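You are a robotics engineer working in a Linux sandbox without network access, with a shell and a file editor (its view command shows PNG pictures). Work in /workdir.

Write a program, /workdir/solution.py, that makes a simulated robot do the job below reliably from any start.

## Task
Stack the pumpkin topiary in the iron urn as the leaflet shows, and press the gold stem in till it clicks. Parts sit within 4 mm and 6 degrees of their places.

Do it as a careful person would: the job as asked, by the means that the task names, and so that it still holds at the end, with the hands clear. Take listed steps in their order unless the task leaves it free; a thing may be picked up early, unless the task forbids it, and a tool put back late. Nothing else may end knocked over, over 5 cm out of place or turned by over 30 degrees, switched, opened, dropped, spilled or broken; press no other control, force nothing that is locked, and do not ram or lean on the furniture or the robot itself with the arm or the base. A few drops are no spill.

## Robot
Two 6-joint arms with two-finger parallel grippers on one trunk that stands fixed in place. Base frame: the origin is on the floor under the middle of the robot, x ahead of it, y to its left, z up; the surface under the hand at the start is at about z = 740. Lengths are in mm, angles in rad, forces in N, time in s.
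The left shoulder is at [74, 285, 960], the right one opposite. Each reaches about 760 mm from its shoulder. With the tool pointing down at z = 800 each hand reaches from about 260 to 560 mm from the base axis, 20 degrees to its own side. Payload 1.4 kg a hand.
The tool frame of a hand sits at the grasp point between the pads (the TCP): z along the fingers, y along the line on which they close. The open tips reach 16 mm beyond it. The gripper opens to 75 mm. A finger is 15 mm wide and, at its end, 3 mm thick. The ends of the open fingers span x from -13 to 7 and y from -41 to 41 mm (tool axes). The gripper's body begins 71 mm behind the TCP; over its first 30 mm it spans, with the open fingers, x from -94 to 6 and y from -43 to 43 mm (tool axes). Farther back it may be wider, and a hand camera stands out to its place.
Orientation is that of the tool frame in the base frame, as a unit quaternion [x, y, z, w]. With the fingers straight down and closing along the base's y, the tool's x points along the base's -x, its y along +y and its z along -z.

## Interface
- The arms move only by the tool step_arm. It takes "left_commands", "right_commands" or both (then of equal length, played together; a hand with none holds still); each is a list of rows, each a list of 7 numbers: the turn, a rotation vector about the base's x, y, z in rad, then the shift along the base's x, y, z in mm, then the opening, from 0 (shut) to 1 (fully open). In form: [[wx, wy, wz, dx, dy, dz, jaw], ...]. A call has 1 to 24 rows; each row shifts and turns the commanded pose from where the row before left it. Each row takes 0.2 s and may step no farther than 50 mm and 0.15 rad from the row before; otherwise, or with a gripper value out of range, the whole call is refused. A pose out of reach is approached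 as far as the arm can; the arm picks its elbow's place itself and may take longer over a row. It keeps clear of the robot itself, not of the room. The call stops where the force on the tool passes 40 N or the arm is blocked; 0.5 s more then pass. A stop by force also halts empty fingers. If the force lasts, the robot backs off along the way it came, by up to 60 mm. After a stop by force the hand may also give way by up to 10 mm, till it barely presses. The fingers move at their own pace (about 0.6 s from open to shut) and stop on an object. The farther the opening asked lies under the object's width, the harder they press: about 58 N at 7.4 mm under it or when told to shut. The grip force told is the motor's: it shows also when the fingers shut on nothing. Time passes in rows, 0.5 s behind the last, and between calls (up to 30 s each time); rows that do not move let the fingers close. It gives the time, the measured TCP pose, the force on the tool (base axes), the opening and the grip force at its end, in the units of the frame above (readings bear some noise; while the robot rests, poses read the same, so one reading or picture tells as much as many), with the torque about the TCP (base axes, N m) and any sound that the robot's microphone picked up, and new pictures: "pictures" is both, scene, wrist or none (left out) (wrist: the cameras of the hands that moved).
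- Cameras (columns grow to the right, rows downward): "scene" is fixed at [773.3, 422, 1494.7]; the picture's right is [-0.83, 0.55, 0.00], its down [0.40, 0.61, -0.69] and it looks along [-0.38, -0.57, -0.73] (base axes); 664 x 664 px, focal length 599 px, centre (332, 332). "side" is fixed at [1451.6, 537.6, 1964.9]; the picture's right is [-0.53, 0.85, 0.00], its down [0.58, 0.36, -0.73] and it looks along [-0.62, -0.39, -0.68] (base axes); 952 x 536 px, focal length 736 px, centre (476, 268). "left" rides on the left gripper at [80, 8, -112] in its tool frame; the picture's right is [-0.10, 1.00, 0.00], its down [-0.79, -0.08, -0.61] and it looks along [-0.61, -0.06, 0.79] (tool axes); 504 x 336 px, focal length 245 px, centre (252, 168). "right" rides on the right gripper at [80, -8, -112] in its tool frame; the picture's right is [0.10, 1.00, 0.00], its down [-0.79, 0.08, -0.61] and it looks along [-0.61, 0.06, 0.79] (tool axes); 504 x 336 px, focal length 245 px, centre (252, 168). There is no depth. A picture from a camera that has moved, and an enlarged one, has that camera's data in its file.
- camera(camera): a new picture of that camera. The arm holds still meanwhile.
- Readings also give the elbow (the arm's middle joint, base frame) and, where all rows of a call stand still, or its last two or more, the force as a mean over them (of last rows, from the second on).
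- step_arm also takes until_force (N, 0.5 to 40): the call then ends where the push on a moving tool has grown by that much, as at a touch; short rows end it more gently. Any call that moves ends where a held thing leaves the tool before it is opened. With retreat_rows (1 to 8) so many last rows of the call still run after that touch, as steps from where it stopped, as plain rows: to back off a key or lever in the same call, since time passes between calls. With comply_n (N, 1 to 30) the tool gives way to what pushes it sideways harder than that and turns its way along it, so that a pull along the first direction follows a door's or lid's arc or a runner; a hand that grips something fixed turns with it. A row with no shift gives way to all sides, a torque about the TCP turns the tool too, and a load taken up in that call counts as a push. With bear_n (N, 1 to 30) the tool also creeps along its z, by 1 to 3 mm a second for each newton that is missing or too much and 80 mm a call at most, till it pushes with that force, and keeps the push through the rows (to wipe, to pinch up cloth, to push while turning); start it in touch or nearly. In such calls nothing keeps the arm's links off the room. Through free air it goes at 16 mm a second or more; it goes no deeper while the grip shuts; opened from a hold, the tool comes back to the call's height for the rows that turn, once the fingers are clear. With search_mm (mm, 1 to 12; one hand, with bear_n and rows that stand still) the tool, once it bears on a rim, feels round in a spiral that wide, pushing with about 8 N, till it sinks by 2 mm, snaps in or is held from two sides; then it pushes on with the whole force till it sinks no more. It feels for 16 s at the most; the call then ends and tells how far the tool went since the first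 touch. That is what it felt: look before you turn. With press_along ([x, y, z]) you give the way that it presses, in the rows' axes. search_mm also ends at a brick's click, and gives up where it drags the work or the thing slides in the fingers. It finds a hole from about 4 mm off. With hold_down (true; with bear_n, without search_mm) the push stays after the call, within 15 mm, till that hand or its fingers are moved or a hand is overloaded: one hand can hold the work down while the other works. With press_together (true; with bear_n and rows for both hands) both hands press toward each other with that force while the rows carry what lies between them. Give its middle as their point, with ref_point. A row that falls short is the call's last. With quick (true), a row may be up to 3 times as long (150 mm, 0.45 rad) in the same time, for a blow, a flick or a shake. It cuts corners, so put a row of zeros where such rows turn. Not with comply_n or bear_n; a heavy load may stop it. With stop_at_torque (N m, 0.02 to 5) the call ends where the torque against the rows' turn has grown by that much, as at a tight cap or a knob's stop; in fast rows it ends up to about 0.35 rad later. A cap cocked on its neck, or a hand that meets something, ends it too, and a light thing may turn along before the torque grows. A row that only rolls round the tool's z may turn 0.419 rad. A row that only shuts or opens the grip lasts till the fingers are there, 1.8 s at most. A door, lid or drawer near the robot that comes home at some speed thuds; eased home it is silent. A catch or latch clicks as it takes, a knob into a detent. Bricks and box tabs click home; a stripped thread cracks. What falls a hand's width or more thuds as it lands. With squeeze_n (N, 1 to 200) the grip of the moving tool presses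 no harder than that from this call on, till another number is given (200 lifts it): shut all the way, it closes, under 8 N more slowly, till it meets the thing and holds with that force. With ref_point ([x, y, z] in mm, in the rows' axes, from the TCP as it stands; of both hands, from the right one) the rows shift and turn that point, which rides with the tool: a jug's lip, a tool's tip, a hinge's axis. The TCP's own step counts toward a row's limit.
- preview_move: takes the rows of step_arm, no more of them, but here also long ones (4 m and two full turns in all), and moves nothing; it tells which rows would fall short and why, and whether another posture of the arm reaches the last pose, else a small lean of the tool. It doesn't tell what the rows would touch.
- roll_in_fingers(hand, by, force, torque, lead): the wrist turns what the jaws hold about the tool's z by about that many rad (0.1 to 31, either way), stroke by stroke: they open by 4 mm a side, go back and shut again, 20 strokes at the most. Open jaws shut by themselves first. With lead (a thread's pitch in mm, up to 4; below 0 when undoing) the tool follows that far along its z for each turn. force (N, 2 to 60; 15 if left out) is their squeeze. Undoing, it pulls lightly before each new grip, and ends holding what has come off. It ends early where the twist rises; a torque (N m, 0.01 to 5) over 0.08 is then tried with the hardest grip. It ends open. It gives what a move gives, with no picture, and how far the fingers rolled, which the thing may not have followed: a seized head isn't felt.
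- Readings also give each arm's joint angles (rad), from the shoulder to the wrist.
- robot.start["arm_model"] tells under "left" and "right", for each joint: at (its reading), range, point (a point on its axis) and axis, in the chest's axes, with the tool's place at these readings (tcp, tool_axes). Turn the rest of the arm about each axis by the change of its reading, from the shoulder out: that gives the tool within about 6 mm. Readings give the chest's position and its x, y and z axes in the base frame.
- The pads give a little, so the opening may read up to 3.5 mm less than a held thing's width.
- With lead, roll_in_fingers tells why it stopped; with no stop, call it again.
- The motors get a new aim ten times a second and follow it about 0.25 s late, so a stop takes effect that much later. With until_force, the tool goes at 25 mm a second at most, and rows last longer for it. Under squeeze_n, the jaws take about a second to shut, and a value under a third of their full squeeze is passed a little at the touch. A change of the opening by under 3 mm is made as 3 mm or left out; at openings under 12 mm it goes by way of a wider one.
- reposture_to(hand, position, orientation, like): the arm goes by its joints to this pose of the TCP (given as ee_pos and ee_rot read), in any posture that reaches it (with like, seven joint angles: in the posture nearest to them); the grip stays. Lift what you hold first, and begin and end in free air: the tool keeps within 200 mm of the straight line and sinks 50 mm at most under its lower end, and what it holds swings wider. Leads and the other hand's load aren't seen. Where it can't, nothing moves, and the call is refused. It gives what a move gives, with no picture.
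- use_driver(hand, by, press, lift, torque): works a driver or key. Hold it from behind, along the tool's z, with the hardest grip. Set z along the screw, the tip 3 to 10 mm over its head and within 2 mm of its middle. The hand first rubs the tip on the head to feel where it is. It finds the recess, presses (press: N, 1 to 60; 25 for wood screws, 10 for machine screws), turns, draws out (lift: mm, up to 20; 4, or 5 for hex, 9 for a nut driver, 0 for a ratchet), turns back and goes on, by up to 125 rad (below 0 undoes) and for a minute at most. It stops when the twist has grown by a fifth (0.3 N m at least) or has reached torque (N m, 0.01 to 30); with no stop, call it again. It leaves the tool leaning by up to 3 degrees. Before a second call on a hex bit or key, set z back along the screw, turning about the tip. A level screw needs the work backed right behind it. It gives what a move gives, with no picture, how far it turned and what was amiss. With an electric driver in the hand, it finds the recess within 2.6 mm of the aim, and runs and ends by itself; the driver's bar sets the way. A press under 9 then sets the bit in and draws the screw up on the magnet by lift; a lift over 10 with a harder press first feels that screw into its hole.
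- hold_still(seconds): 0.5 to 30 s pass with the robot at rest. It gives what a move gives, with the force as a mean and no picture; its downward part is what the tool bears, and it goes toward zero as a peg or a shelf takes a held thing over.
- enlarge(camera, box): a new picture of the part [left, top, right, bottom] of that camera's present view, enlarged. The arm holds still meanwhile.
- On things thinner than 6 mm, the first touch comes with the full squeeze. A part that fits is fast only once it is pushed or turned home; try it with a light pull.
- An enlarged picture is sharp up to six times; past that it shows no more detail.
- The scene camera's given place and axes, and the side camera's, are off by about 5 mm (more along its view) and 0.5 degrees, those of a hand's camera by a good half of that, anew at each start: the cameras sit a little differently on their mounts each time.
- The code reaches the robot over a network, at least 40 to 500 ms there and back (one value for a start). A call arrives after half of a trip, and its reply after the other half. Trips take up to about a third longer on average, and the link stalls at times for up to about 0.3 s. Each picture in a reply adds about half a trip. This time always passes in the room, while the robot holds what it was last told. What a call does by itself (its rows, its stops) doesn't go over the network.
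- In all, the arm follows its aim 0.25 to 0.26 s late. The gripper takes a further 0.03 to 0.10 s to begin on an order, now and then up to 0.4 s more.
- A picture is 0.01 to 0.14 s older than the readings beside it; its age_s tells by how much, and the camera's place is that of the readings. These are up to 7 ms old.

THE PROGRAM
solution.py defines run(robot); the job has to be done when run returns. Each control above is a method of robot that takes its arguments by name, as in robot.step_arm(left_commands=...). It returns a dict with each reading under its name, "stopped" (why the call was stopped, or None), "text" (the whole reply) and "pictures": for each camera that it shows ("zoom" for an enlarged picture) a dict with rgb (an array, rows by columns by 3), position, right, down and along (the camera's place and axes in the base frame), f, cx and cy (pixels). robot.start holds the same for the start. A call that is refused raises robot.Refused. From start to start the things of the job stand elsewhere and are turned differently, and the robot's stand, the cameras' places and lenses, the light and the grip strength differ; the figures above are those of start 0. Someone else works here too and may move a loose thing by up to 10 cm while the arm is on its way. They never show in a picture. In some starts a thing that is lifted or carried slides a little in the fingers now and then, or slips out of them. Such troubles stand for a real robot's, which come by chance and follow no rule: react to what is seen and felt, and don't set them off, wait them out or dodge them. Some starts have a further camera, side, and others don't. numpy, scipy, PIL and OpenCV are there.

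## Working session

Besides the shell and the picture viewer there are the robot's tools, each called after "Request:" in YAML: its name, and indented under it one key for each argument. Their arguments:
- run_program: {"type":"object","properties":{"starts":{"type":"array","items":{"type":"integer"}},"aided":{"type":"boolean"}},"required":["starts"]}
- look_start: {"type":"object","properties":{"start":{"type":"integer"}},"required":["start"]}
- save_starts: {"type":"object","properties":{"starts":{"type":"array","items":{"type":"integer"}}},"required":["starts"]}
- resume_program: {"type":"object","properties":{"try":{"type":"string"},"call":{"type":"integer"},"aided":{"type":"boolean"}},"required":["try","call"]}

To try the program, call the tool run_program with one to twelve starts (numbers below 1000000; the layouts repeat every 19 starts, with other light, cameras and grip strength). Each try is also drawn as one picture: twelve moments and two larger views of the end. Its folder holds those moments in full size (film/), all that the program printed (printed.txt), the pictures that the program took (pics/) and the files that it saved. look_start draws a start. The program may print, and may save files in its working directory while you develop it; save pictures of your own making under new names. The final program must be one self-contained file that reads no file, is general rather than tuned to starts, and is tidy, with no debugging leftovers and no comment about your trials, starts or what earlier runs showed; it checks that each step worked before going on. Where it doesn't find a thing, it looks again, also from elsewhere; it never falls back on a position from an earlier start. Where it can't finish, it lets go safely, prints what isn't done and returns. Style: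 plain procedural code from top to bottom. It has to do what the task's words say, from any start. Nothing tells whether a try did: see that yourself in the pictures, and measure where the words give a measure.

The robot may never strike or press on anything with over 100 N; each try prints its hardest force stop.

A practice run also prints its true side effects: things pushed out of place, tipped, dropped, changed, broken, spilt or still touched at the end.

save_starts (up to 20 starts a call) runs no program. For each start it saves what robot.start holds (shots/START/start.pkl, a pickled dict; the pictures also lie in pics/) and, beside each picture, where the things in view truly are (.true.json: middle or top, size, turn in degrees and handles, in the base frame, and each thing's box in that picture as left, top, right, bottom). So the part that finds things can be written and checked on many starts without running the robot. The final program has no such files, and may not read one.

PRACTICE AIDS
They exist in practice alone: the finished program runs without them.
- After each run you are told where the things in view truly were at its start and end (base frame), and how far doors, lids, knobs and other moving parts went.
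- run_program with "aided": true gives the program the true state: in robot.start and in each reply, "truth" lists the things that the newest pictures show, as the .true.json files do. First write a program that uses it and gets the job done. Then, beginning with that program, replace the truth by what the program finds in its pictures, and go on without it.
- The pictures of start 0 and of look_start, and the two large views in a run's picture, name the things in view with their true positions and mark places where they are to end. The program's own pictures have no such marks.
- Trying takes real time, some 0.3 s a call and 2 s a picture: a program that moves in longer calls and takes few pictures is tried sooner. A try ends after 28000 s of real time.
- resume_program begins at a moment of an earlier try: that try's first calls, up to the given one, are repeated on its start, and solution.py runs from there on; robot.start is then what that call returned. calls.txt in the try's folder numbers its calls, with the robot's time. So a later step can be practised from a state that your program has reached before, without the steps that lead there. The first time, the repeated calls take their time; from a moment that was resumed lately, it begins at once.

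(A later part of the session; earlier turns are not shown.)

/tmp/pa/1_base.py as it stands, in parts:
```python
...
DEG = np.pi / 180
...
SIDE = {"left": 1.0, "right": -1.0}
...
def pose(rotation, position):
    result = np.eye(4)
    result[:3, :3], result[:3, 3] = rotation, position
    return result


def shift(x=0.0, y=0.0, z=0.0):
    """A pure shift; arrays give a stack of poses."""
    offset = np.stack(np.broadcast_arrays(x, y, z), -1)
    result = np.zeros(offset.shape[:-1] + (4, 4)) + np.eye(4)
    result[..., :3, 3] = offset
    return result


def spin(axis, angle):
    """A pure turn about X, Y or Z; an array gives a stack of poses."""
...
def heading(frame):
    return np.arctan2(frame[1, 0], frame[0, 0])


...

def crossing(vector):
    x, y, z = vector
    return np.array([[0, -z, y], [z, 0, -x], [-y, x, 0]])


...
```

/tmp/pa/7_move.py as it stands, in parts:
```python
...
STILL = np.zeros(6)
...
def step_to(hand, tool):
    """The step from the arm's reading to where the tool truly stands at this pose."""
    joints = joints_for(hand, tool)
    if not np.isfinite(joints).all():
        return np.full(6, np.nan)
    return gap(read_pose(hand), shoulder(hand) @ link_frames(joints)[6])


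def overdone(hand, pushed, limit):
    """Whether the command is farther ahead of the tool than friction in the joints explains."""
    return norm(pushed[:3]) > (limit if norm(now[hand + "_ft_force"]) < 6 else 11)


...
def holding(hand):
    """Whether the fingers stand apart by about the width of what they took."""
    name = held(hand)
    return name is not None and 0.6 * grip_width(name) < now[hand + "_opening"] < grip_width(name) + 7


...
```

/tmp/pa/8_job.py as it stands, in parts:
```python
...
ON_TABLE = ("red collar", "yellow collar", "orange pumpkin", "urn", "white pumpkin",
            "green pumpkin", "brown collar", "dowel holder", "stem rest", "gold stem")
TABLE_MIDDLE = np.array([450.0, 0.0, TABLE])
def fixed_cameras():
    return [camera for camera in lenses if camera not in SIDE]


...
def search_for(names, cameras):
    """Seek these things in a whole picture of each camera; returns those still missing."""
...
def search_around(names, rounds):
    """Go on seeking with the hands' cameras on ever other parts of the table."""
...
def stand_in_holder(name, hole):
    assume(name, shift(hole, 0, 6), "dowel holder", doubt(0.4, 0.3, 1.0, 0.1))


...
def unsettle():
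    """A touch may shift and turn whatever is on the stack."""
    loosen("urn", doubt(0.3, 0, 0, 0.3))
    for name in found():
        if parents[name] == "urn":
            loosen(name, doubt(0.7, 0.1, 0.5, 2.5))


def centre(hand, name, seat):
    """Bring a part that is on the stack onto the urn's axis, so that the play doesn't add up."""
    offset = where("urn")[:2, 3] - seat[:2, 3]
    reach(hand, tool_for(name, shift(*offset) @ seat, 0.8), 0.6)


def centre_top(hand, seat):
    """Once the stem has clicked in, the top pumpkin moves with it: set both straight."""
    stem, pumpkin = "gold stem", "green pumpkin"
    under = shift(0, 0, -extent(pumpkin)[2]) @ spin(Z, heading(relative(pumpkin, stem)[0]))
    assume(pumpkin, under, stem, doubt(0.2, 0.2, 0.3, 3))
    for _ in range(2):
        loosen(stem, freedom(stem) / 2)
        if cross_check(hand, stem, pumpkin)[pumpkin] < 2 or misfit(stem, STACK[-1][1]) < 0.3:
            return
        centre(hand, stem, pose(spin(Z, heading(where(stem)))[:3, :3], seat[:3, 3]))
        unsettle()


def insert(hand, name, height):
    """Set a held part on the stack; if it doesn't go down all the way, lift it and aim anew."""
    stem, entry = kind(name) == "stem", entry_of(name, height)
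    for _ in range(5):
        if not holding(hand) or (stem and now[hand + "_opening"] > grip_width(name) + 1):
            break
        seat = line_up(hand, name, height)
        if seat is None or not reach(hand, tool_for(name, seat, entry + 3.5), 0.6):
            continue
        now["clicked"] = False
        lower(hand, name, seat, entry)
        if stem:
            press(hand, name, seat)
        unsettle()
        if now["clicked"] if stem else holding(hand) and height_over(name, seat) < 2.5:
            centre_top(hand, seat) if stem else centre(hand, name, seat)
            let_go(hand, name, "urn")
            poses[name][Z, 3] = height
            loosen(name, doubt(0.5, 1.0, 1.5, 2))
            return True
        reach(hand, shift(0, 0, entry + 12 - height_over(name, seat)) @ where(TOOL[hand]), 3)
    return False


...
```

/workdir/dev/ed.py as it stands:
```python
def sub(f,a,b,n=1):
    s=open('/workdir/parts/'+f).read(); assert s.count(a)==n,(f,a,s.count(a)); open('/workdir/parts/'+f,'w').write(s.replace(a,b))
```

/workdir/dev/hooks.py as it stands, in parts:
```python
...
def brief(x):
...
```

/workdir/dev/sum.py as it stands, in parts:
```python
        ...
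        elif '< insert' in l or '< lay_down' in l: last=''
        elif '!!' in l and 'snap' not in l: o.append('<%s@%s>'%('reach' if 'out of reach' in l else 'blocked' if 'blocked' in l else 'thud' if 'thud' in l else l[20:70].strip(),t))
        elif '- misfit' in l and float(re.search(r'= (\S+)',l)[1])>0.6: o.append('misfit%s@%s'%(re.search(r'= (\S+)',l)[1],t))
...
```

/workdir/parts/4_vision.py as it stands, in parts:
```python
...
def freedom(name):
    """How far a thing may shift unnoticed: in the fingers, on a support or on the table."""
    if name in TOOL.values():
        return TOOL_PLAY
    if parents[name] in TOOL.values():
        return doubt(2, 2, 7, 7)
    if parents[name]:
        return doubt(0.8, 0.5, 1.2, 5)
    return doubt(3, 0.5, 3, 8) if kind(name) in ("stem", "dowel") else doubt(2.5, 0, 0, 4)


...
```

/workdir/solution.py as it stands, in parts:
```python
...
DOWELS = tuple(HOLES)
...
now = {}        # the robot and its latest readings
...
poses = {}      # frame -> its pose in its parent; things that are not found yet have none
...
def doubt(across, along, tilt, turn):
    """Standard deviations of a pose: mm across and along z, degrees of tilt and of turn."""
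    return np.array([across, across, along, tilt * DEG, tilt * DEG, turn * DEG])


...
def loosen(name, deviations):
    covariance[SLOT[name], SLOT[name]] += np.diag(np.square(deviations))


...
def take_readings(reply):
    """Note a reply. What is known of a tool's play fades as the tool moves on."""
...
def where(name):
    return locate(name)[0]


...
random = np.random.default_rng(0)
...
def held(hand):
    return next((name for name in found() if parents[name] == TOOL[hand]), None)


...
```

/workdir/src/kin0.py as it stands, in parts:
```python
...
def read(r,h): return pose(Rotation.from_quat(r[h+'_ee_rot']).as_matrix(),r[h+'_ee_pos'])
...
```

```bash
cd /workdir; ls runs | tail -3; grep -n "creases=\[2\]" parts/2_shapes.py; grep -n "colour misleads" parts/4_vision.py; sed -n '/^def overdone/,/^def holding/p' parts/7_move.py; sed -n '/^def survey/,/^def choose_front/p' parts/8_job.py
```

```text
022_start71
023_start71
024_start71
119:    "dowel holder": skin(block(79.7, 24.8, 0, 21.6), creases=[2]),
237:            if norm(gap(seen, expected)[:3]) > 0.8:     # colour misleads where wood is before wood
def overdone(hand, pushed, limit):
    """Whether the command is farther ahead of the tool than friction in the joints explains."""
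    return norm(pushed[:3]) > (limit if norm(now[hand + "_ft_force"]) < 6 else 11)


def ease_off(hand, pushed):
    """Take back a push, all but what the joints' friction holds."""
    if norm(pushed[:3]) > 9:
        send(hand, [-pushed * (1 - 3 / norm(pushed[:3]))], pace=8)


def reach(hand, tool, tolerance=0.7):
    """Move the tool straight to a pose nearby, and make up for friction and sag."""
    pushed = np.zeros(6)
    for count in range(10):
        step = step_to(hand, tool)
        miss = norm(step[:3] * (1, 1, 0.6))
        if miss < tolerance and norm(step[3:]) < tolerance * DEG:
            return True
        if count == 9 or (count and overdone(hand, pushed + step, 26)):
            break
        pushed += step * bool(count)
        if not send(hand, [step] if count else [step, STILL], pace=9):
            return False
    if pushed[:3] @ step[:3] > 0.7 * norm(pushed[:3]):
        ease_off(hand, pushed)
    return miss < 2 + tolerance


def holding(hand):
def survey():
    """Find the things, and get to know the arms' errors by them."""
    pictures = {camera: snapshot(camera) for camera in lenses}
    for hand in SIDE:
        sight(pictures[hand], TOOL[hand])
    places = leaflet_places()
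    evidence = sum(leaflet_evidence(picture, places) for picture in pictures.values())
    assume("leaflet", places[evidence.argmax()], None, doubt(1, 1, 1, 1))
    for name in ON_TABLE:
        seek(pictures["scene"], name)
    for hand in SIDE:
        sight_all(pictures[hand])
    for hand in SIDE:
        rest(hand)
    search_for(ON_TABLE, fixed_cameras())
    for hand in SIDE:
        watch(hand, TABLE_MIDDLE + (-40, 170 * SIDE[hand], 0), 60)
        picture = snapshot(hand)
        sight(picture, TOOL[hand])
        sight_all(picture)
        for name in ON_TABLE:
            if name not in poses:
                seek(picture, name)
        rest(hand)
    search_for(ON_TABLE, list(lenses))
    search_around(ON_TABLE, 1)
    missing = search_around([name for name in ON_TABLE if name != "stem rest"], 4)
    for name, hole in HOLES.items():
        stand_in_holder(name, hole)
    if not missing:
        now["area"] = ConvexHull([where(name)[:2, 3] for name in found()])
    return missing


def choose_front():
```

```bash
cd /workdir; python - <<'P'
exec(open('dev/ed.py').read())
sub('7_move.py','''    """Move the tool straight to a pose nearby, and make up for friction and sag."""
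    pushed = np.zeros(6)
    for count in range(10):
        step = step_to(hand, tool)
        miss = norm(step[:3] * (1, 1, 0.6))
        if miss < tolerance and norm(step[3:]) < tolerance * DEG:
            return True
        if count == 9 or (count and overdone(hand, pushed + step, 26)):
''','''    """Move the tool straight to a pose nearby, and make up for friction and sag.

    The joints stick and slip, so the longer this takes, the less exact it has to be.
    """
    pushed = np.zeros(6)
    for count in range(15):
        step = step_to(hand, tool)
        miss = norm(step[:3] * (1, 1, 0.6))
        if max(miss, norm(step[3:]) / DEG) < tolerance + 0.15 * max(count - 3, 0):
            return True
        if count == 14 or (count and overdone(hand, pushed + step, 26)):
''')
sub('4_vision.py','''        return doubt(0.8, 0.5, 1.2, 5)
''','''        return doubt(0.8, 0.5, 1.2 if name in DOWELS else 0.3, 5)
''')
sub('8_job.py','loosen(name, doubt(0.7, 0.1, 0.5, 2.5))','loosen(name, freedom(name) * (0.9, 0.9, 0.2, 0.4, 0.4, 0.5))')
sub('8_job.py','''            poses[name][Z, 3] = height
''','''            poses[name] = upright(poses[name], height)
''')
sub('8_job.py','''centre(hand, stem, pose(spin(Z, heading(where(stem)))[:3, :3], seat[:3, 3]))''','''centre(hand, stem, upright(where(stem), seat[Z, 3]))''')
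sub('1_base.py','''def crossing(vector):''','''def upright(frame, height):
    """The pose set straight at a height, with its place and heading kept."""
    return shift(frame[X, 3], frame[Y, 3], height) @ spin(Z, heading(frame))


def crossing(vector):''')
sub('8_job.py','''"dowel holder", "stem rest", "gold stem")''','''"dowel holder", "stem rest")''')
sub('8_job.py','''        stand_in_holder(name, hole)
    if not missing:
''','''        stand_in_holder(name, hole)
    # The stem is small and much like wood, so it is sought once all else is accounted for.
    missing += search_around(search_for(["gold stem"], fixed_cameras() + list(SIDE)), 4)
    if not missing:
''')
P
cat > dev/drop.py <<'P'


# ---- stress test: let a carried thing fall at a random moment
DROPS = np.random.default_rng(); DROPPED = []
_send2 = send
def send(hand, steps, pace=48.0, **k):
    stack = [f.name for f in traceback.extract_stack()]
    lifting = 'pick' in stack and 'reach' in stack and held(hand) and len(steps) == 2
    if held(hand) and holding(hand) and len(DROPPED) < 2 and DROPS.random() < (0.17 if 'travel' in stack else 0.03 if lifting else 0):
        steps = list(steps)
        if lifting: steps = [steps[0] / 5] * 5 + [STILL]
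        i = int(DROPS.integers(1, len(steps))); DROPPED.append(held(hand))
        rows = [np.r_[s[3:], s[:3], 0] for s in steps] + [np.zeros(7)] * 3
        for r in rows[i:i + 3]: r[6] = min(1, (now[hand + '_opening'] + 8) / 75)
        rows = [r.tolist() for r in rows[:i + 3]] + [[0.0] * 7] * 6
        say('!! DROPPING', held(hand), 'heard', 'row', i, 'of', len(steps))
        for a in range(0, len(rows), 24): take_readings(now['robot'].step_arm(**{hand + '_commands': rows[a:a + 24]}))
        say('   dropped from', brief(where(held(hand))))
        now['stopped'] = 'the held thing left'
        return False
    return _send2(hand, steps, pace=pace, **k)
P
sed -i "s/        elif '!!' in l and 'snap' not in l:/        elif 'DROPPING' in l: o.append('DROP@'+t)\n        elif '!!' in l and 'snap' not in l:/" dev/sum.py
dev/lg.sh 020_start61 205 245 " ok  | pic |find_path|watch|best_" 150 | head -30; ./mk.sh hooks drop; python -c "import ast;ast.parse(open('solution.py').read())"
```

```text
 207.5 - reach right P[ 480.4 -140.8 801. ]/150/-157 2 = True miss [-1.5 0.6 0.2 0. 0.1 0.3] 
 210.1 - reach right P[ 480.4 -140.9 771.5]/150/-157 = True miss [-0.5 0.1 0.3 0.1 0.1 0.3] 
 212.4 - set_jaw right 0 = None tcp [ 480. -141.3 770.7] F [0.2, 0.3, 1.9] open 63.3 
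 216.4 !! 140 stopped in row 2 (right hand): the held thing left the tool; the commanded pose is now the measured one ['stopped in row 2 (right hand):
 218.1 - reach right P[ 480. -141.3 829.7]/150/-157 3 = False miss [-2.1 -0. -2.6 0. 0.4 0.1] 
 218.1 < pick = True 
 218.1 > insert right orange 112
 218.1 > line_up right orange 112
 223.0 - travel right [ 1.06 0.61 1.32 0.81 -0.3 -0.72] = True tcp [316. 122. 912.8] F [0.8, 0.0, 1.2] open 0.0 
 223.0 - holding right = False 
 223.0 < line_up = None 
 223.0 - holding right = False 
 223.0 < insert = False 
 223.0 > put_aside right
 224.7 - holding right = False 
 224.7 - holding right = False 
 224.7 - holding right = False 
 224.7 - holding right = False 
 224.7 - holding right = False 
 224.7 - holding right = False 
 224.7 - holding right = False 
 226.8 - set_jaw right 75.00 = None tcp [315.4 122. 911.4] F [-0.7, -1.1, 0.9] open 74.5 
 226.8 < put_aside = None 
 231.2 - travel right [ 0.39 -0.67 2.4 0.69 0.67 0.51] = True tcp [ 236.1 -126. 997.6] F [0.6, 1.0, 0.3] open 74.5 
 231.2 > find_again orange (left, right)
 231.2 - seek left orange = True 
 231.2 < find_again = True 
 231.2 > pick right orange P[-1.5 0.5 31.8]/156/162
 231.2 - set_jaw right 75.00 = None tcp [ 236.9 -127.6 997.5] F [0.6, 1.0, 0.3] open 74.5 
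 238.3 - travel right [ 0.31 0.61 1.63 0.54 -0.19 -0.58] = True tcp [ 488.2 -159.3 831.4] F [-0.9, 0.2, 0.7] open 74.5 
```

Request:
run_program:
  starts: [76,77,78,79,81,83,84,86,88,89,93,94]
  aided: true

```text
start 76: the program ran to its end; ended at 855 s after 617 calls; force stops 0; side effects: none; picture: runs/025_start76/film.png
truly, at the start (base frame, mm): iron topiary urn middle [346.0, -91.0, 789.0], turned -66.0 degrees; dowel middle [236.0, -150.0, 769.0], turned -126.0 degrees; red leaf collar middle [522.0, 20.0, 747.0], turned -96.0 degrees; large orange stacking pumpkin middle [398.0, -390.0, 766.0], turned -157.0 degrees; dowel middle [203.0, -195.0, 769.0], turned -126.0 degrees; yellow leaf collar middle [667.0, -90.0, 747.0], turned -159.0 degrees; medium white stacking pumpkin middle [419.0, -184.0, 763.0], turned 116.0 degrees; dowel middle [171.0, -239.0, 769.0], turned -126.0 degrees; brown leaf collar middle [538.0, -263.0, 747.0], turned 68.0 degrees; small green stacking pumpkin middle [254.0, -403.0, 760.0], turned 153.0 degrees; gold stem middle [348.0, -291.0, 748.0], turned 70.0 degrees; dowel holder middle [203.0, -195.0, 751.0], turned -126.0 degrees; stem rest middle [163.0, -417.0, 748.0], turned -135.0 degrees
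truly, at the end (base frame, mm): iron topiary urn middle [346.0, -91.0, 789.0], turned -66.0 degrees; dowel middle [345.0, -92.0, 969.0], turned -134.0 degrees; red leaf collar middle [346.0, -92.0, 845.0], turned -96.0 degrees; large orange stacking pumpkin middle [346.0, -92.0, 878.0], turned -153.0 degrees; yellow leaf collar middle [345.0, -92.0, 911.0], turned -155.0 degrees; medium white stacking pumpkin middle [345.0, -92.0, 941.0], turned 134.0 degrees; dowel middle [345.0, -92.0, 910.0], turned -122.0 degrees; brown leaf collar middle [345.0, -92.0, 971.0], turned 85.0 degrees; small green stacking pumpkin middle [345.0, -92.0, 998.0], turned -119.0 degrees; gold stem middle [343.0, -92.0, 1031.0], turned 167.0 degrees; dowel holder middle [232.0, -195.0, 751.0], turned -126.0 degrees; stem rest middle [163.0, -417.0, 748.0], turned -135.0 degrees
The topiary is stacked and the stem has clicked in.

start 77: the program ran to its end; ended at 909 s after 585 calls; force stops 0; side effects: none; picture: runs/025_start77/film.png
truly, at the start (base frame, mm): iron topiary urn middle [424.0, 82.0, 789.0], turned 126.0 degrees; dowel middle [396.0, -149.0, 769.0], turned -75.0 degrees; red leaf collar middle [657.0, 87.0, 747.0], turned 108.0 degrees; large orange stacking pumpkin middle [610.0, -151.0, 766.0], turned -115.0 degrees; dowel middle [410.0, -202.0, 769.0], turned -75.0 degrees; yellow leaf collar middle [559.0, 431.0, 747.0], turned 139.0 degrees; medium white stacking pumpkin middle [543.0, 71.0, 763.0], turned -81.0 degrees; dowel middle [424.0, -256.0, 769.0], turned -75.0 degrees; brown leaf collar middle [476.0, 242.0, 747.0], turned 49.0 degrees; small green stacking pumpkin middle [502.0, -91.0, 760.0], turned 175.0 degrees;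 gold stem middle [565.0, -29.0, 748.0], turned 161.0 degrees; dowel holder middle [410.0, -202.0, 751.0], turned -75.0 degrees; stem rest middle [510.0, -280.0, 748.0], turned -90.0 degrees
truly, at the end (base frame, mm): iron topiary urn middle [424.0, 82.0, 789.0], turned 126.0 degrees; dowel middle [423.0, 82.0, 969.0], turned -74.0 degrees; red leaf collar middle [423.0, 82.0, 845.0], turned 126.0 degrees; large orange stacking pumpkin middle [424.0, 83.0, 878.0], turned -87.0 degrees; dowel middle [424.0, 82.0, 843.0], turned 25.0 degrees; yellow leaf collar middle [423.0, 82.0, 911.0], turned 126.0 degrees; medium white stacking pumpkin middle [423.0, 82.0, 941.0], turned -69.0 degrees; dowel middle [424.0, 82.0, 910.0], turned -55.0 degrees; brown leaf collar middle [423.0, 82.0, 971.0], turned 6.0 degrees; small green stacking pumpkin middle [424.0, 82.0, 998.0], turned 162.0 degrees; gold stem middle [422.0, 84.0, 1031.0], turned 131.0 degrees; dowel holder middle [408.0, -203.0, 751.0], turned -75.0 degrees; stem rest middle [510.0, -280.0, 748.0], turned -90.0 degrees
The topiary is stacked and the stem has clicked in.

start 78: the program ran to its end; ended at 171 s after 136 calls; force stops 0; side effects: none; picture: runs/025_start78/film.png
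truly, at the start (base frame, mm): iron topiary urn middle [406.0, 93.0, 789.0], turned 145.0 degrees; dowel middle [423.0, -77.0, 769.0], turned -96.0 degrees; red leaf collar middle [427.0, 260.0, 747.0], turned -177.0 degrees; large orange stacking pumpkin middle [587.0, -74.0, 766.0], turned -82.0 degrees; dowel middle [417.0, -132.0, 769.0], turned -96.0 degrees; yellow leaf collar middle [577.0, 507.0, 747.0], turned 90.0 degrees; medium white stacking pumpkin middle [497.0, -148.0, 763.0], turned 91.0 degrees; dowel middle [412.0, -186.0, 769.0], turned -96.0 degrees; brown leaf collar middle [577.0, 371.0, 747.0], turned -55.0 degrees; small green stacking pumpkin middle [638.0, -161.0, 760.0], turned -108.0 degrees; gold stem middle [455.0, -299.0, 748.0], turned -163.0 degrees; stem rest middle [510.0, -230.0, 748.0], turned -90.0 degrees; dowel holder middle [417.0, -132.0, 751.0], turned -96.0 degrees
truly, at the end (base frame, mm): iron topiary urn middle [406.0, 93.0, 789.0], turned 145.0 degrees; dowel middle [422.0, -77.0, 769.0], turned -96.0 degrees; red leaf collar middle [492.0, 103.0, 749.0], turned 28.0 degrees; large orange stacking pumpkin middle [587.0, -74.0, 766.0], turned -82.0 degrees; dowel middle [407.0, 93.0, 843.0], turned -89.0 degrees; yellow leaf collar middle [577.0, 507.0, 747.0], turned 90.0 degrees; medium white stacking pumpkin middle [497.0, -148.0, 763.0], turned 91.0 degrees; dowel middle [410.0, -187.0, 769.0], turned -96.0 degrees; brown leaf collar middle [577.0, 371.0, 747.0], turned -55.0 degrees; small green stacking pumpkin middle [638.0, -161.0, 760.0], turned -108.0 degrees; gold stem middle [455.0, -299.0, 748.0], turned -163.0 degrees; dowel holder middle [416.0, -132.0, 751.0], turned -96.0 degrees; stem rest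 middle [510.0, -230.0, 748.0], turned -90.0 degrees
Not done: red collar, orange pumpkin, second dowel, yellow collar, white pumpkin, third dowel, brown collar, green pumpkin, gold stem

start 79: the program ran to its end; ended at 189 s after 124 calls; force stops 0; side effects: none; picture: runs/025_start79/film.png
truly, at the start (base frame, mm): iron topiary urn middle [632.0, 3.0, 789.0], turned -2.0 degrees; dowel middle [394.0, -146.0, 769.0], turned -90.0 degrees; red leaf collar middle [453.0, 37.0, 747.0], turned -3.0 degrees; large orange stacking pumpkin middle [497.0, -224.0, 766.0], turned -82.0 degrees; dowel middle [394.0, -201.0, 769.0], turned -90.0 degrees; yellow leaf collar middle [580.0, 405.0, 747.0], turned 34.0 degrees; medium white stacking pumpkin middle [448.0, -67.0, 763.0], turned -167.0 degrees; dowel middle [394.0, -256.0, 769.0], turned -90.0 degrees; brown leaf collar middle [541.0, 243.0, 747.0], turned 15.0 degrees; small green stacking pumpkin middle [530.0, -93.0, 760.0], turned -4.0 degrees; gold stem middle [609.0, -240.0, 748.0], turned 162.0 degrees; stem rest middle [510.0, -330.0, 748.0], turned -90.0 degrees; dowel holder middle [394.0, -201.0, 751.0], turned -90.0 degrees
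truly, at the end (base frame, mm): iron topiary urn middle [632.0, 3.0, 789.0], turned -2.0 degrees; dowel middle [393.0, -145.0, 769.0], turned -90.0 degrees; red leaf collar middle [453.0, 37.0, 747.0], turned -3.0 degrees; large orange stacking pumpkin middle [497.0, -224.0, 766.0], turned -82.0 degrees; dowel middle [555.0, -57.0, 745.0], turned -5.0 degrees; yellow leaf collar middle [580.0, 405.0, 747.0], turned 34.0 degrees; medium white stacking pumpkin middle [448.0, -67.0, 763.0], turned -167.0 degrees; dowel middle [393.0, -255.0, 769.0], turned -90.0 degrees; brown leaf collar middle [541.0, 243.0, 747.0], turned 15.0 degrees; small green stacking pumpkin middle [530.0, -93.0, 760.0], turned -4.0 degrees; gold stem middle [609.0, -240.0, 748.0], turned 162.0 degrees; dowel holder middle [393.0, -200.0, 751.0], turned -90.0 degrees; stem rest middle [510.0, -330.0, 748.0], turned -90.0 degrees; topiary leaflet middle [829.0, 16.0, 873.0], turned -88.0 degrees
Not done: middle dowel, red collar, orange pumpkin, second dowel, yellow collar, white pumpkin, third dowel, brown collar, green pumpkin, gold stem

start 81: the program ran to its end; ended at 718 s after 540 calls; force stops 0; side effects: none; picture: runs/025_start81/film.png
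truly, at the start (base frame, mm): iron topiary urn middle [334.0, 111.0, 789.0], turned -118.0 degrees; dowel middle [386.0, -92.0, 769.0], turned -92.0 degrees; red leaf collar middle [384.0, 423.0, 747.0], turned -91.0 degrees; large orange stacking pumpkin middle [508.0, -202.0, 766.0], turned -90.0 degrees; dowel middle [384.0, -147.0, 769.0], turned -92.0 degrees; yellow leaf collar middle [560.0, 423.0, 747.0], turned -47.0 degrees; medium white stacking pumpkin middle [374.0, -20.0, 763.0], turned -83.0 degrees; dowel middle [382.0, -202.0, 769.0], turned -92.0 degrees; brown leaf collar middle [539.0, 237.0, 747.0], turned 178.0 degrees; small green stacking pumpkin middle [565.0, 80.0, 760.0], turned -156.0 degrees; gold stem middle [489.0, -28.0, 748.0], turned 87.0 degrees; stem rest middle [410.0, -280.0, 748.0], turned -90.0 degrees; dowel holder middle [384.0, -147.0, 751.0], turned -92.0 degrees
truly, at the end (base frame, mm): iron topiary urn middle [334.0, 111.0, 789.0], turned -118.0 degrees; dowel middle [333.0, 111.0, 969.0], turned -87.0 degrees; red leaf collar middle [333.0, 111.0, 845.0], turned -88.0 degrees; large orange stacking pumpkin middle [334.0, 112.0, 878.0], turned -63.0 degrees; dowel middle [334.0, 111.0, 844.0], turned -83.0 degrees; yellow leaf collar middle [333.0, 111.0, 911.0], turned -90.0 degrees; medium white stacking pumpkin middle [333.0, 111.0, 941.0], turned -61.0 degrees; dowel middle [333.0, 112.0, 909.0], turned -82.0 degrees; brown leaf collar middle [333.0, 111.0, 971.0], turned 151.0 degrees; small green stacking pumpkin middle [332.0, 112.0, 998.0], turned -168.0 degrees; gold stem middle [330.0, 112.0, 1031.0], turned 160.0 degrees; dowel holder middle [382.0, -149.0, 751.0], turned -93.0 degrees; stem rest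 middle [410.0, -280.0, 748.0], turned -90.0 degrees
The topiary is stacked and the stem has clicked in.

start 83: the program ran to its end; ended at 496 s after 384 calls; force stops 0; side effects: none; picture: runs/025_start83/film.png
truly, at the start (base frame, mm): iron topiary urn middle [469.0, 87.0, 789.0], turned 150.0 degrees; dowel middle [390.0, -115.0, 769.0], turned -73.0 degrees; red leaf collar middle [593.0, 408.0, 747.0], turned 56.0 degrees; large orange stacking pumpkin middle [577.0, -284.0, 766.0], turned -99.0 degrees; dowel middle [406.0, -168.0, 769.0], turned -73.0 degrees; yellow leaf collar middle [392.0, 431.0, 747.0], turned 160.0 degrees; medium white stacking pumpkin middle [326.0, 18.0, 763.0], turned -53.0 degrees; dowel middle [422.0, -220.0, 769.0], turned -73.0 degrees; brown leaf collar middle [386.0, 285.0, 747.0], turned -35.0 degrees; small green stacking pumpkin middle [269.0, -91.0, 760.0], turned -11.0 degrees; gold stem middle [563.0, -77.0, 748.0], turned 5.0 degrees; stem rest middle [410.0, -330.0, 748.0], turned -90.0 degrees; dowel holder middle [406.0, -168.0, 751.0], turned -73.0 degrees
truly, at the end (base frame, mm): iron topiary urn middle [469.0, 87.0, 789.0], turned 150.0 degrees; dowel middle [432.0, 41.0, 754.0], turned -23.0 degrees; red leaf collar middle [470.0, 88.0, 845.0], turned 30.0 degrees; large orange stacking pumpkin middle [469.0, 88.0, 878.0], turned -64.0 degrees; yellow leaf collar middle [469.0, 87.0, 911.0], turned 150.0 degrees; medium white stacking pumpkin middle [469.0, 88.0, 941.0], turned -29.0 degrees; brown leaf collar middle [386.0, 285.0, 747.0], turned -35.0 degrees; small green stacking pumpkin middle [269.0, -91.0, 760.0], turned -11.0 degrees; gold stem middle [563.0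, -77.0, 748.0], turned 5.0 degrees; dowel holder middle [403.0, -166.0, 751.0], turned -73.0 degrees; stem rest middle [410.0, -330.0, 748.0], turned -90.0 degrees
Not done: third dowel, brown collar, green pumpkin, gold stem

start 84: the program ran to its end; ended at 473 s after 315 calls; force stops 0; side effects: tp dowel2 on the floor; picture: runs/025_start84/film.png
truly, at the start (base frame, mm): iron topiary urn middle [352.0, 31.0, 789.0], turned 104.0 degrees; dowel middle [324.0, -91.0, 769.0], turned -80.0 degrees; red leaf collar middle [390.0, 205.0, 747.0], turned 67.0 degrees; large orange stacking pumpkin middle [619.0, -151.0, 766.0], turned -87.0 degrees; dowel middle [334.0, -145.0, 769.0], turned -80.0 degrees; yellow leaf collar middle [359.0, 467.0, 747.0], turned 40.0 degrees; medium white stacking pumpkin middle [580.0, 88.0, 763.0], turned -176.0 degrees; dowel middle [344.0, -200.0, 769.0], turned -80.0 degrees; brown leaf collar middle [572.0, 295.0, 747.0], turned -98.0 degrees; small green stacking pumpkin middle [531.0, 18.0, 760.0], turned 4.0 degrees; gold stem middle [272.0, -117.0, 748.0], turned 88.0 degrees; dowel holder middle [334.0, -145.0, 751.0], turned -80.0 degrees; stem rest middle [410.0, -230.0, 748.0], turned -90.0 degrees
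truly, at the end (base frame, mm): iron topiary urn middle [352.0, 31.0, 789.0], turned 104.0 degrees; dowel middle [322.0, -92.0, 769.0], turned -81.0 degrees; red leaf collar middle [352.0, 31.0, 845.0], turned 75.0 degrees; large orange stacking pumpkin middle [548.0, 186.0, 766.0], turned -88.0 degrees; dowel middle [352.0, 31.0, 843.0], turned -91.0 degrees; yellow leaf collar middle [359.0, 467.0, 747.0], turned 40.0 degrees; medium white stacking pumpkin middle [580.0, 88.0, 763.0], turned -176.0 degrees; dowel middle [39.0, -337.0, 5.0], turned -50.0 degrees; brown leaf collar middle [572.0, 295.0, 747.0], turned -98.0 degrees; small green stacking pumpkin middle [531.0, 18.0, 760.0], turned 4.0 degrees; gold stem middle [272.0, -117.0, 748.0], turned 88.0 degrees; dowel holder middle [331.0, -146.0, 751.0], turned -81.0 degrees; stem rest middle [410.0, -230.0, 748.0], turned -90.0 degrees
Not done: second dowel, yellow collar, white pumpkin, third dowel, brown collar, green pumpkin, gold stem

start 86: the program ran to its end; ended at 554 s after 446 calls; force stops 0; side effects: none; picture: runs/025_start86/film.png
truly, at the start (base frame, mm): iron topiary urn middle [570.0, 2.0, 789.0], turned -84.0 degrees; dowel middle [328.0, -206.0, 769.0], turned -74.0 degrees; red leaf collar middle [374.0, 153.0, 747.0], turned -178.0 degrees; large orange stacking pumpkin middle [456.0, -180.0, 766.0], turned -121.0 degrees; dowel middle [343.0, -259.0, 769.0], turned -74.0 degrees; yellow leaf collar middle [651.0, 356.0, 747.0], turned 74.0 degrees; medium white stacking pumpkin middle [413.0, -47.0, 763.0], turned 72.0 degrees; dowel middle [358.0, -312.0, 769.0], turned -74.0 degrees; brown leaf collar middle [365.0, 348.0, 747.0], turned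 146.0 degrees; small green stacking pumpkin middle [605.0, -254.0, 760.0], turned -102.0 degrees; gold stem middle [616.0, -162.0, 748.0], turned 170.0 degrees; dowel holder middle [343.0, -259.0, 751.0], turned -74.0 degrees; stem rest middle [460.0, -330.0, 748.0], turned -90.0 degrees
truly, at the end (base frame, mm): iron topiary urn middle [570.0, 2.0, 789.0], turned -84.0 degrees; dowel middle [333.0, -171.0, 745.0], turned 100.0 degrees; red leaf collar middle [571.0, 2.0, 845.0], turned 155.0 degrees; large orange stacking pumpkin middle [571.0, 3.0, 878.0], turned -120.0 degrees; dowel middle [570.0, 2.0, 844.0], turned -64.0 degrees; yellow leaf collar middle [569.0, 3.0, 911.0], turned 36.0 degrees; medium white stacking pumpkin middle [570.0, 3.0, 941.0], turned 98.0 degrees; dowel middle [570.0, 2.0, 910.0], turned -19.0 degrees; brown leaf collar middle [365.0, 348.0, 747.0], turned 146.0 degrees; small green stacking pumpkin middle [605.0, -254.0, 760.0], turned -102.0 degrees; gold stem middle [616.0, -162.0, 748.0], turned 170.0 degrees; dowel holder middle [341.0, -258.0, 751.0], turned -74.0 degrees; stem rest middle [460.0, -330.0, 748.0], turned -90.0 degrees
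Not done: third dowel, brown collar, green pumpkin, gold stem

start 88: the program ran to its end; ended at 516 s after 315 calls; force stops 0; side effects: none; picture: runs/025_start88/film.png
truly, at the start (base frame, mm): iron topiary urn middle [515.0, 83.0, 789.0], turned 95.0 degrees; dowel middle [246.0, -59.0, 769.0], turned -61.0 degrees; red leaf collar middle [263.0, 197.0, 747.0], turned 30.0 degrees; large orange stacking pumpkin middle [403.0, -160.0, 766.0], turned -123.0 degrees; dowel middle [272.0, -108.0, 769.0], turned -61.0 degrees; yellow leaf collar middle [472.0, 450.0, 747.0], turned 113.0 degrees; medium white stacking pumpkin middle [389.0, 88.0, 763.0], turned 76.0 degrees; dowel middle [299.0, -156.0, 769.0], turned -61.0 degrees; brown leaf collar middle [419.0, 276.0, 747.0], turned 36.0 degrees; small green stacking pumpkin middle [286.0, 68.0, 760.0], turned -116.0 degrees; gold stem middle [388.0, -2.0, 748.0], turned -89.0 degrees; dowel holder middle [272.0, -108.0, 751.0], turned -61.0 degrees; stem rest middle [360.0, -280.0, 748.0], turned -90.0 degrees
truly, at the end (base frame, mm): iron topiary urn middle [515.0, 83.0, 789.0], turned 95.0 degrees; dowel middle [244.0, -57.0, 769.0], turned -61.0 degrees; red leaf collar middle [516.0, 84.0, 845.0], turned 35.0 degrees; large orange stacking pumpkin middle [516.0, 83.0, 878.0], turned 95.0 degrees; dowel middle [516.0, 83.0, 844.0], turned -44.0 degrees; yellow leaf collar middle [472.0, 450.0, 747.0], turned 113.0 degrees; medium white stacking pumpkin middle [389.0, 88.0, 763.0], turned 76.0 degrees; dowel middle [569.0, 37.0, 745.0], turned -55.0 degrees; brown leaf collar middle [419.0, 276.0, 747.0], turned 36.0 degrees; small green stacking pumpkin middle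 [286.0, 68.0, 760.0], turned -116.0 degrees; gold stem middle [388.0, -2.0, 748.0], turned -89.0 degrees; dowel holder middle [270.0, -106.0, 751.0], turned -61.0 degrees; stem rest middle [360.0, -280.0, 748.0], turned -90.0 degrees; topiary leaflet middle [698.0, -24.0, 873.0], turned -90.0 degrees
Not done: second dowel, yellow collar, white pumpkin, third dowel, brown collar, green pumpkin, gold stem

start 89: the program ran to its end; ended at 778 s after 540 calls; force stops 0; side effects: none; picture: runs/025_start89/film.png
truly, at the start (base frame, mm): iron topiary urn middle [464.0, 65.0, 789.0], turned 163.0 degrees; dowel middle [329.0, -58.0, 769.0], turned -108.0 degrees; red leaf collar middle [334.0, 564.0, 747.0], turned 169.0 degrees; large orange stacking pumpkin middle [543.0, -121.0, 766.0], turned -105.0 degrees; dowel middle [313.0, -110.0, 769.0], turned -108.0 degrees; yellow leaf collar middle [584.0, 567.0, 747.0], turned 153.0 degrees; medium white stacking pumpkin middle [288.0, 208.0, 763.0], turned -127.0 degrees; dowel middle [296.0, -163.0, 769.0], turned -108.0 degrees; brown leaf collar middle [478.0, 227.0, 747.0], turned -104.0 degrees; small green stacking pumpkin middle [501.0, 357.0, 760.0], turned 15.0 degrees; gold stem middle [367.0, 103.0, 748.0], turned 159.0 degrees; dowel holder middle [313.0, -110.0, 751.0], turned -108.0 degrees; stem rest middle [410.0, -180.0, 748.0], turned -90.0 degrees
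truly, at the end (base frame, mm): iron topiary urn middle [464.0, 65.0, 789.0], turned 163.0 degrees; dowel middle [465.0, 65.0, 969.0], turned -105.0 degrees; red leaf collar middle [464.0, 65.0, 845.0], turned 133.0 degrees; large orange stacking pumpkin middle [465.0, 66.0, 878.0], turned -106.0 degrees; dowel middle [465.0, 65.0, 844.0], turned -105.0 degrees; yellow leaf collar middle [464.0, 65.0, 911.0], turned 133.0 degrees; medium white stacking pumpkin middle [465.0, 65.0, 941.0], turned -108.0 degrees; dowel middle [465.0, 65.0, 910.0], turned -106.0 degrees; brown leaf collar middle [465.0, 65.0, 971.0], turned -108.0 degrees; small green stacking pumpkin middle [465.0, 66.0, 998.0], turned -32.0 degrees; gold stem middle [465.0, 68.0, 1031.0], turned 72.0 degrees; stem rest middle [410.0, -180.0, 748.0], turned -90.0 degrees; dowel holder middle [310.0, -108.0, 751.0], turned -107.0 degrees
The topiary is stacked and the stem has clicked in.

start 93: the program ran to its end; ended at 707 s after 625 calls; force stops 0; side effects: none; picture: runs/025_start93/film.png
truly, at the start (base frame, mm): iron topiary urn middle [559.0, 27.0, 789.0], turned -79.0 degrees; dowel middle [309.0, -138.0, 769.0], turned -106.0 degrees; red leaf collar middle [483.0, 265.0, 747.0], turned -103.0 degrees; large orange stacking pumpkin middle [483.0, -193.0, 766.0], turned -98.0 degrees; dowel middle [295.0, -191.0, 769.0], turned -106.0 degrees; yellow leaf collar middle [561.0, 481.0, 747.0], turned 176.0 degrees; medium white stacking pumpkin middle [274.0, -9.0, 763.0], turned -167.0 degrees; dowel middle [280.0, -244.0, 769.0], turned -106.0 degrees; brown leaf collar middle [341.0, 100.0, 747.0], turned -167.0 degrees; small green stacking pumpkin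 middle [422.0, -24.0, 760.0], turned -176.0 degrees; gold stem middle [443.0, 63.0, 748.0], turned -7.0 degrees; dowel holder middle [295.0, -191.0, 751.0], turned -106.0 degrees; stem rest middle [410.0, -280.0, 748.0], turned -90.0 degrees
truly, at the end (base frame, mm): iron topiary urn middle [559.0, 27.0, 789.0], turned -79.0 degrees; dowel middle [560.0, 28.0, 969.0], turned -74.0 degrees; red leaf collar middle [560.0, 27.0, 845.0], turned 160.0 degrees; large orange stacking pumpkin middle [560.0, 27.0, 878.0], turned -10.0 degrees; dowel middle [559.0, 27.0, 844.0], turned -75.0 degrees; yellow leaf collar middle [560.0, 27.0, 911.0], turned 101.0 degrees; medium white stacking pumpkin middle [560.0, 28.0, 941.0], turned -150.0 degrees; dowel middle [560.0, 28.0, 910.0], turned -71.0 degrees; brown leaf collar middle [560.0, 27.0, 971.0], turned -139.0 degrees; small green stacking pumpkin middle [559.0, 27.0, 998.0], turned -147.0 degrees; gold stem middle [559.0, 29.0, 1031.0], turned 94.0 degrees; stem rest middle [410.0, -280.0, 748.0], turned -90.0 degrees; dowel holder middle [292.0, -190.0, 751.0], turned -106.0 degrees; topiary leaflet middle [778.0, 79.0, 873.0], turned -89.0 degrees
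The topiary is stacked and the stem has clicked in.

start 94: the program ran to its end; ended at 148 s after 112 calls; force stops 0; side effects: none; picture: runs/025_start94/film.png
truly, at the start (base frame, mm): iron topiary urn middle [483.0, 184.0, 789.0], turned -82.0 degrees; dowel middle [322.0, 6.0, 769.0], turned -92.0 degrees; red leaf collar middle [421.0, 424.0, 747.0], turned 29.0 degrees; large orange stacking pumpkin middle [547.0, -159.0, 766.0], turned -88.0 degrees; dowel middle [320.0, -49.0, 769.0], turned -92.0 degrees; yellow leaf collar middle [622.0, 548.0, 747.0], turned 57.0 degrees; medium white stacking pumpkin middle [634.0, -149.0, 763.0], turned 100.0 degrees; dowel middle [318.0, -104.0, 769.0], turned -92.0 degrees; brown leaf collar middle [628.0, 152.0, 747.0], turned 144.0 degrees; small green stacking pumpkin middle [571.0, -8.0, 760.0], turned -99.0 degrees; gold stem middle [397.0, 189.0, 748.0], turned 158.0 degrees; stem rest middle [460.0, -180.0, 748.0], turned -90.0 degrees; dowel holder middle [320.0, -49.0, 751.0], turned -92.0 degrees
truly, at the end (base frame, mm): iron topiary urn middle [483.0, 184.0, 789.0], turned -82.0 degrees; dowel middle [321.0, 6.0, 769.0], turned -93.0 degrees; red leaf collar middle [421.0, 424.0, 747.0], turned 29.0 degrees; large orange stacking pumpkin middle [547.0, -159.0, 766.0], turned -88.0 degrees; dowel middle [483.0, 184.0, 843.0], turned -93.0 degrees; yellow leaf collar middle [622.0, 548.0, 747.0], turned 57.0 degrees; medium white stacking pumpkin middle [634.0, -149.0, 763.0], turned 100.0 degrees; dowel middle [316.0, -104.0, 769.0], turned -92.0 degrees; brown leaf collar middle [628.0, 152.0, 747.0], turned 144.0 degrees; small green stacking pumpkin middle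 [571.0, -8.0, 760.0], turned -99.0 degrees; gold stem middle [397.0, 189.0, 748.0], turned 158.0 degrees; dowel holder middle [319.0, -49.0, 751.0], turned -92.0 degrees; stem rest middle [460.0, -180.0, 748.0], turned -90.0 degrees
Not done: middle dowel, red collar, orange pumpkin, second dowel, yellow collar, white pumpkin, third dowel, brown collar, green pumpkin, gold stem
```

```bash
cd /workdir; python dev/sum.py 025 330 | sed 's/lost@[0-9]* //g; s/put_aside@[0-9]* //g; s/insert![0-9]* //g; s/line![0-9]* //g'; grep -A4 "DROPPING" runs/025*/out.txt | grep -E "dropped from|DROPPING" | sed 's/runs.025_start//; s/.out.txt.//; s/  */ /g; s/!! DROPPING//; s/heard//; s/dropped from//' | paste - - | cut -c1-120
```

```text
start76 |mid |red |ora |sec DROP@234 <thud@234> find_again@250 find_again!250 lay_down@298 |yel |whi |thi |bro |gre |gol DROP@698 find_again@712 lay_down@735 misfit0.61@836 misfit0.66@841
start77 |mid DROP@59 <thud@59> find_again@72 lay_down@98 DROP@98 lay_down!104 find_again@112 |red find_again@184 pick!184 |ora <topped in row 8 (right hand): the held thing left@275> pick!278 find_again@287 |sec |yel |whi |thi |
start78 |mid |red DROP@109 find_again@124 find_again!124 add_part!171
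start79 |mid DROP@52 pick!55 find_again@62 DROP@91 find_again@103 find_again@113 find_again@123 find_again@134 find_again@144 find_again@155 find_again@166 find_again@177 add_part!188
start81 |mid |red |ora |sec |yel |whi DROP@337 pick!342 find_again@353 |thi |bro find_again@476 pick!476 |gre |gol lay_down@623
start83 |mid |red |ora |sec |yel |whi |thi DROP@407 <thud@407> find_again@419 find_again!419 add_part!495
start84 |mid |red |ora find_again@175 pick!175 <topped in row 8 (right hand): the held thing left@210> pick!213 find_again@224 |sec DROP@300 find_again@348 find_stack@348 <thud@348> find_again@358 find_stack@358 find_again@366 find_stack@366 put_asid
start86 |mid |red |ora again@192 |sec |yel |whi |thi DROP@399 find_again@412 find_again@427 find_again@445 find_again@461 find_again@477 find_again@493 find_again@509 find_again@525 find_again@540 add_part!554
start88 |mid |red |ora <topped in row 8 (left hand): the held thing left t@191> pick!195 find_again@206 |sec DROP@303 <thud@303> find_again@317 DROP@337 <stopped in row 9 (right hand): the held thing lef@337> insert!34
start89 |mid |red |ora |sec |yel |whi |thi |bro |gre DROP@605 find_again@619 |gol
start93 |mid |red find_again@99 pick!99 DROP@122 find_again@134 |ora DROP@213 <thud@213> find_again@225 find_again!225 |sec |yel |whi |thi |bro |gre |gol
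start94 |mid DROP@72 find_again@85 find_again!85 add_part!147
76 234.4  second dowel  row 6 of 17	76 239.2  P[ 349.2 -163. 908.9]/2/19
76 698.4  gold stem  row 4 of 33	76 702.5  P[ 356.3 -261.7 810.2]/96/82
77 59.5  middle dowel  row 9 of 17	77 64.9  P[447.8 10.9 880.6]/10/107
77 98.7  middle dowel  row 12 of 21	77 104.3  P[434.4 -79.1 777.9]/89/-141
78 109.5  red collar  row 18 of 22	78 117.9  P[410.2 94.8 884.7]/1/-35
79 52.1  middle dowel  row 1 of 6	79 55.6  P[ 388.3 -201.7 786.4]/1/90
79 91.9  middle dowel  row 8 of 17	79 96.8  P[585.4 -11.7 876.5]/3/100
81 337.3  white pumpkin  row 1 of 6	81 342.2  P[379.4 -21.7 783.4]/0/24
83 407.2  third dowel  row 10 of 15	83 412.9  P[469. 79.4 978.6]/1/109
84 300.4  second dowel  row 4 of 6	84 304.1  P[ 337.4 -189.3 764.8]/0/100
86 399.8  third dowel  row 6 of 26	86 404.4  P[ 360.5 -128. 815.4]/32/108
88 303.6  second dowel  row 7 of 25	88 308.8  P[ 304.6 -125.3 1015.3]/21/114
88 337.8  second dowel  row 22 of 27	88 344.2  P[486.6 0.3 901.7]/56/106
89 605.1  green pumpkin  row 3 of 21	89 610.4  P[553.8 268.5 865.5]/5/7
93 122.8  red collar  row 5 of 19	93 127.9  P[537. 171.8 898.1]/6/26
93 213.5  orange pumpkin  row 6 of 17	93 219.6  P[587.1 -71.8 933.1]/10/19
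94 72.8  middle dowel  row 1 of 6	94 78.3  P[481.3 181.1 842.5]/0/116
```

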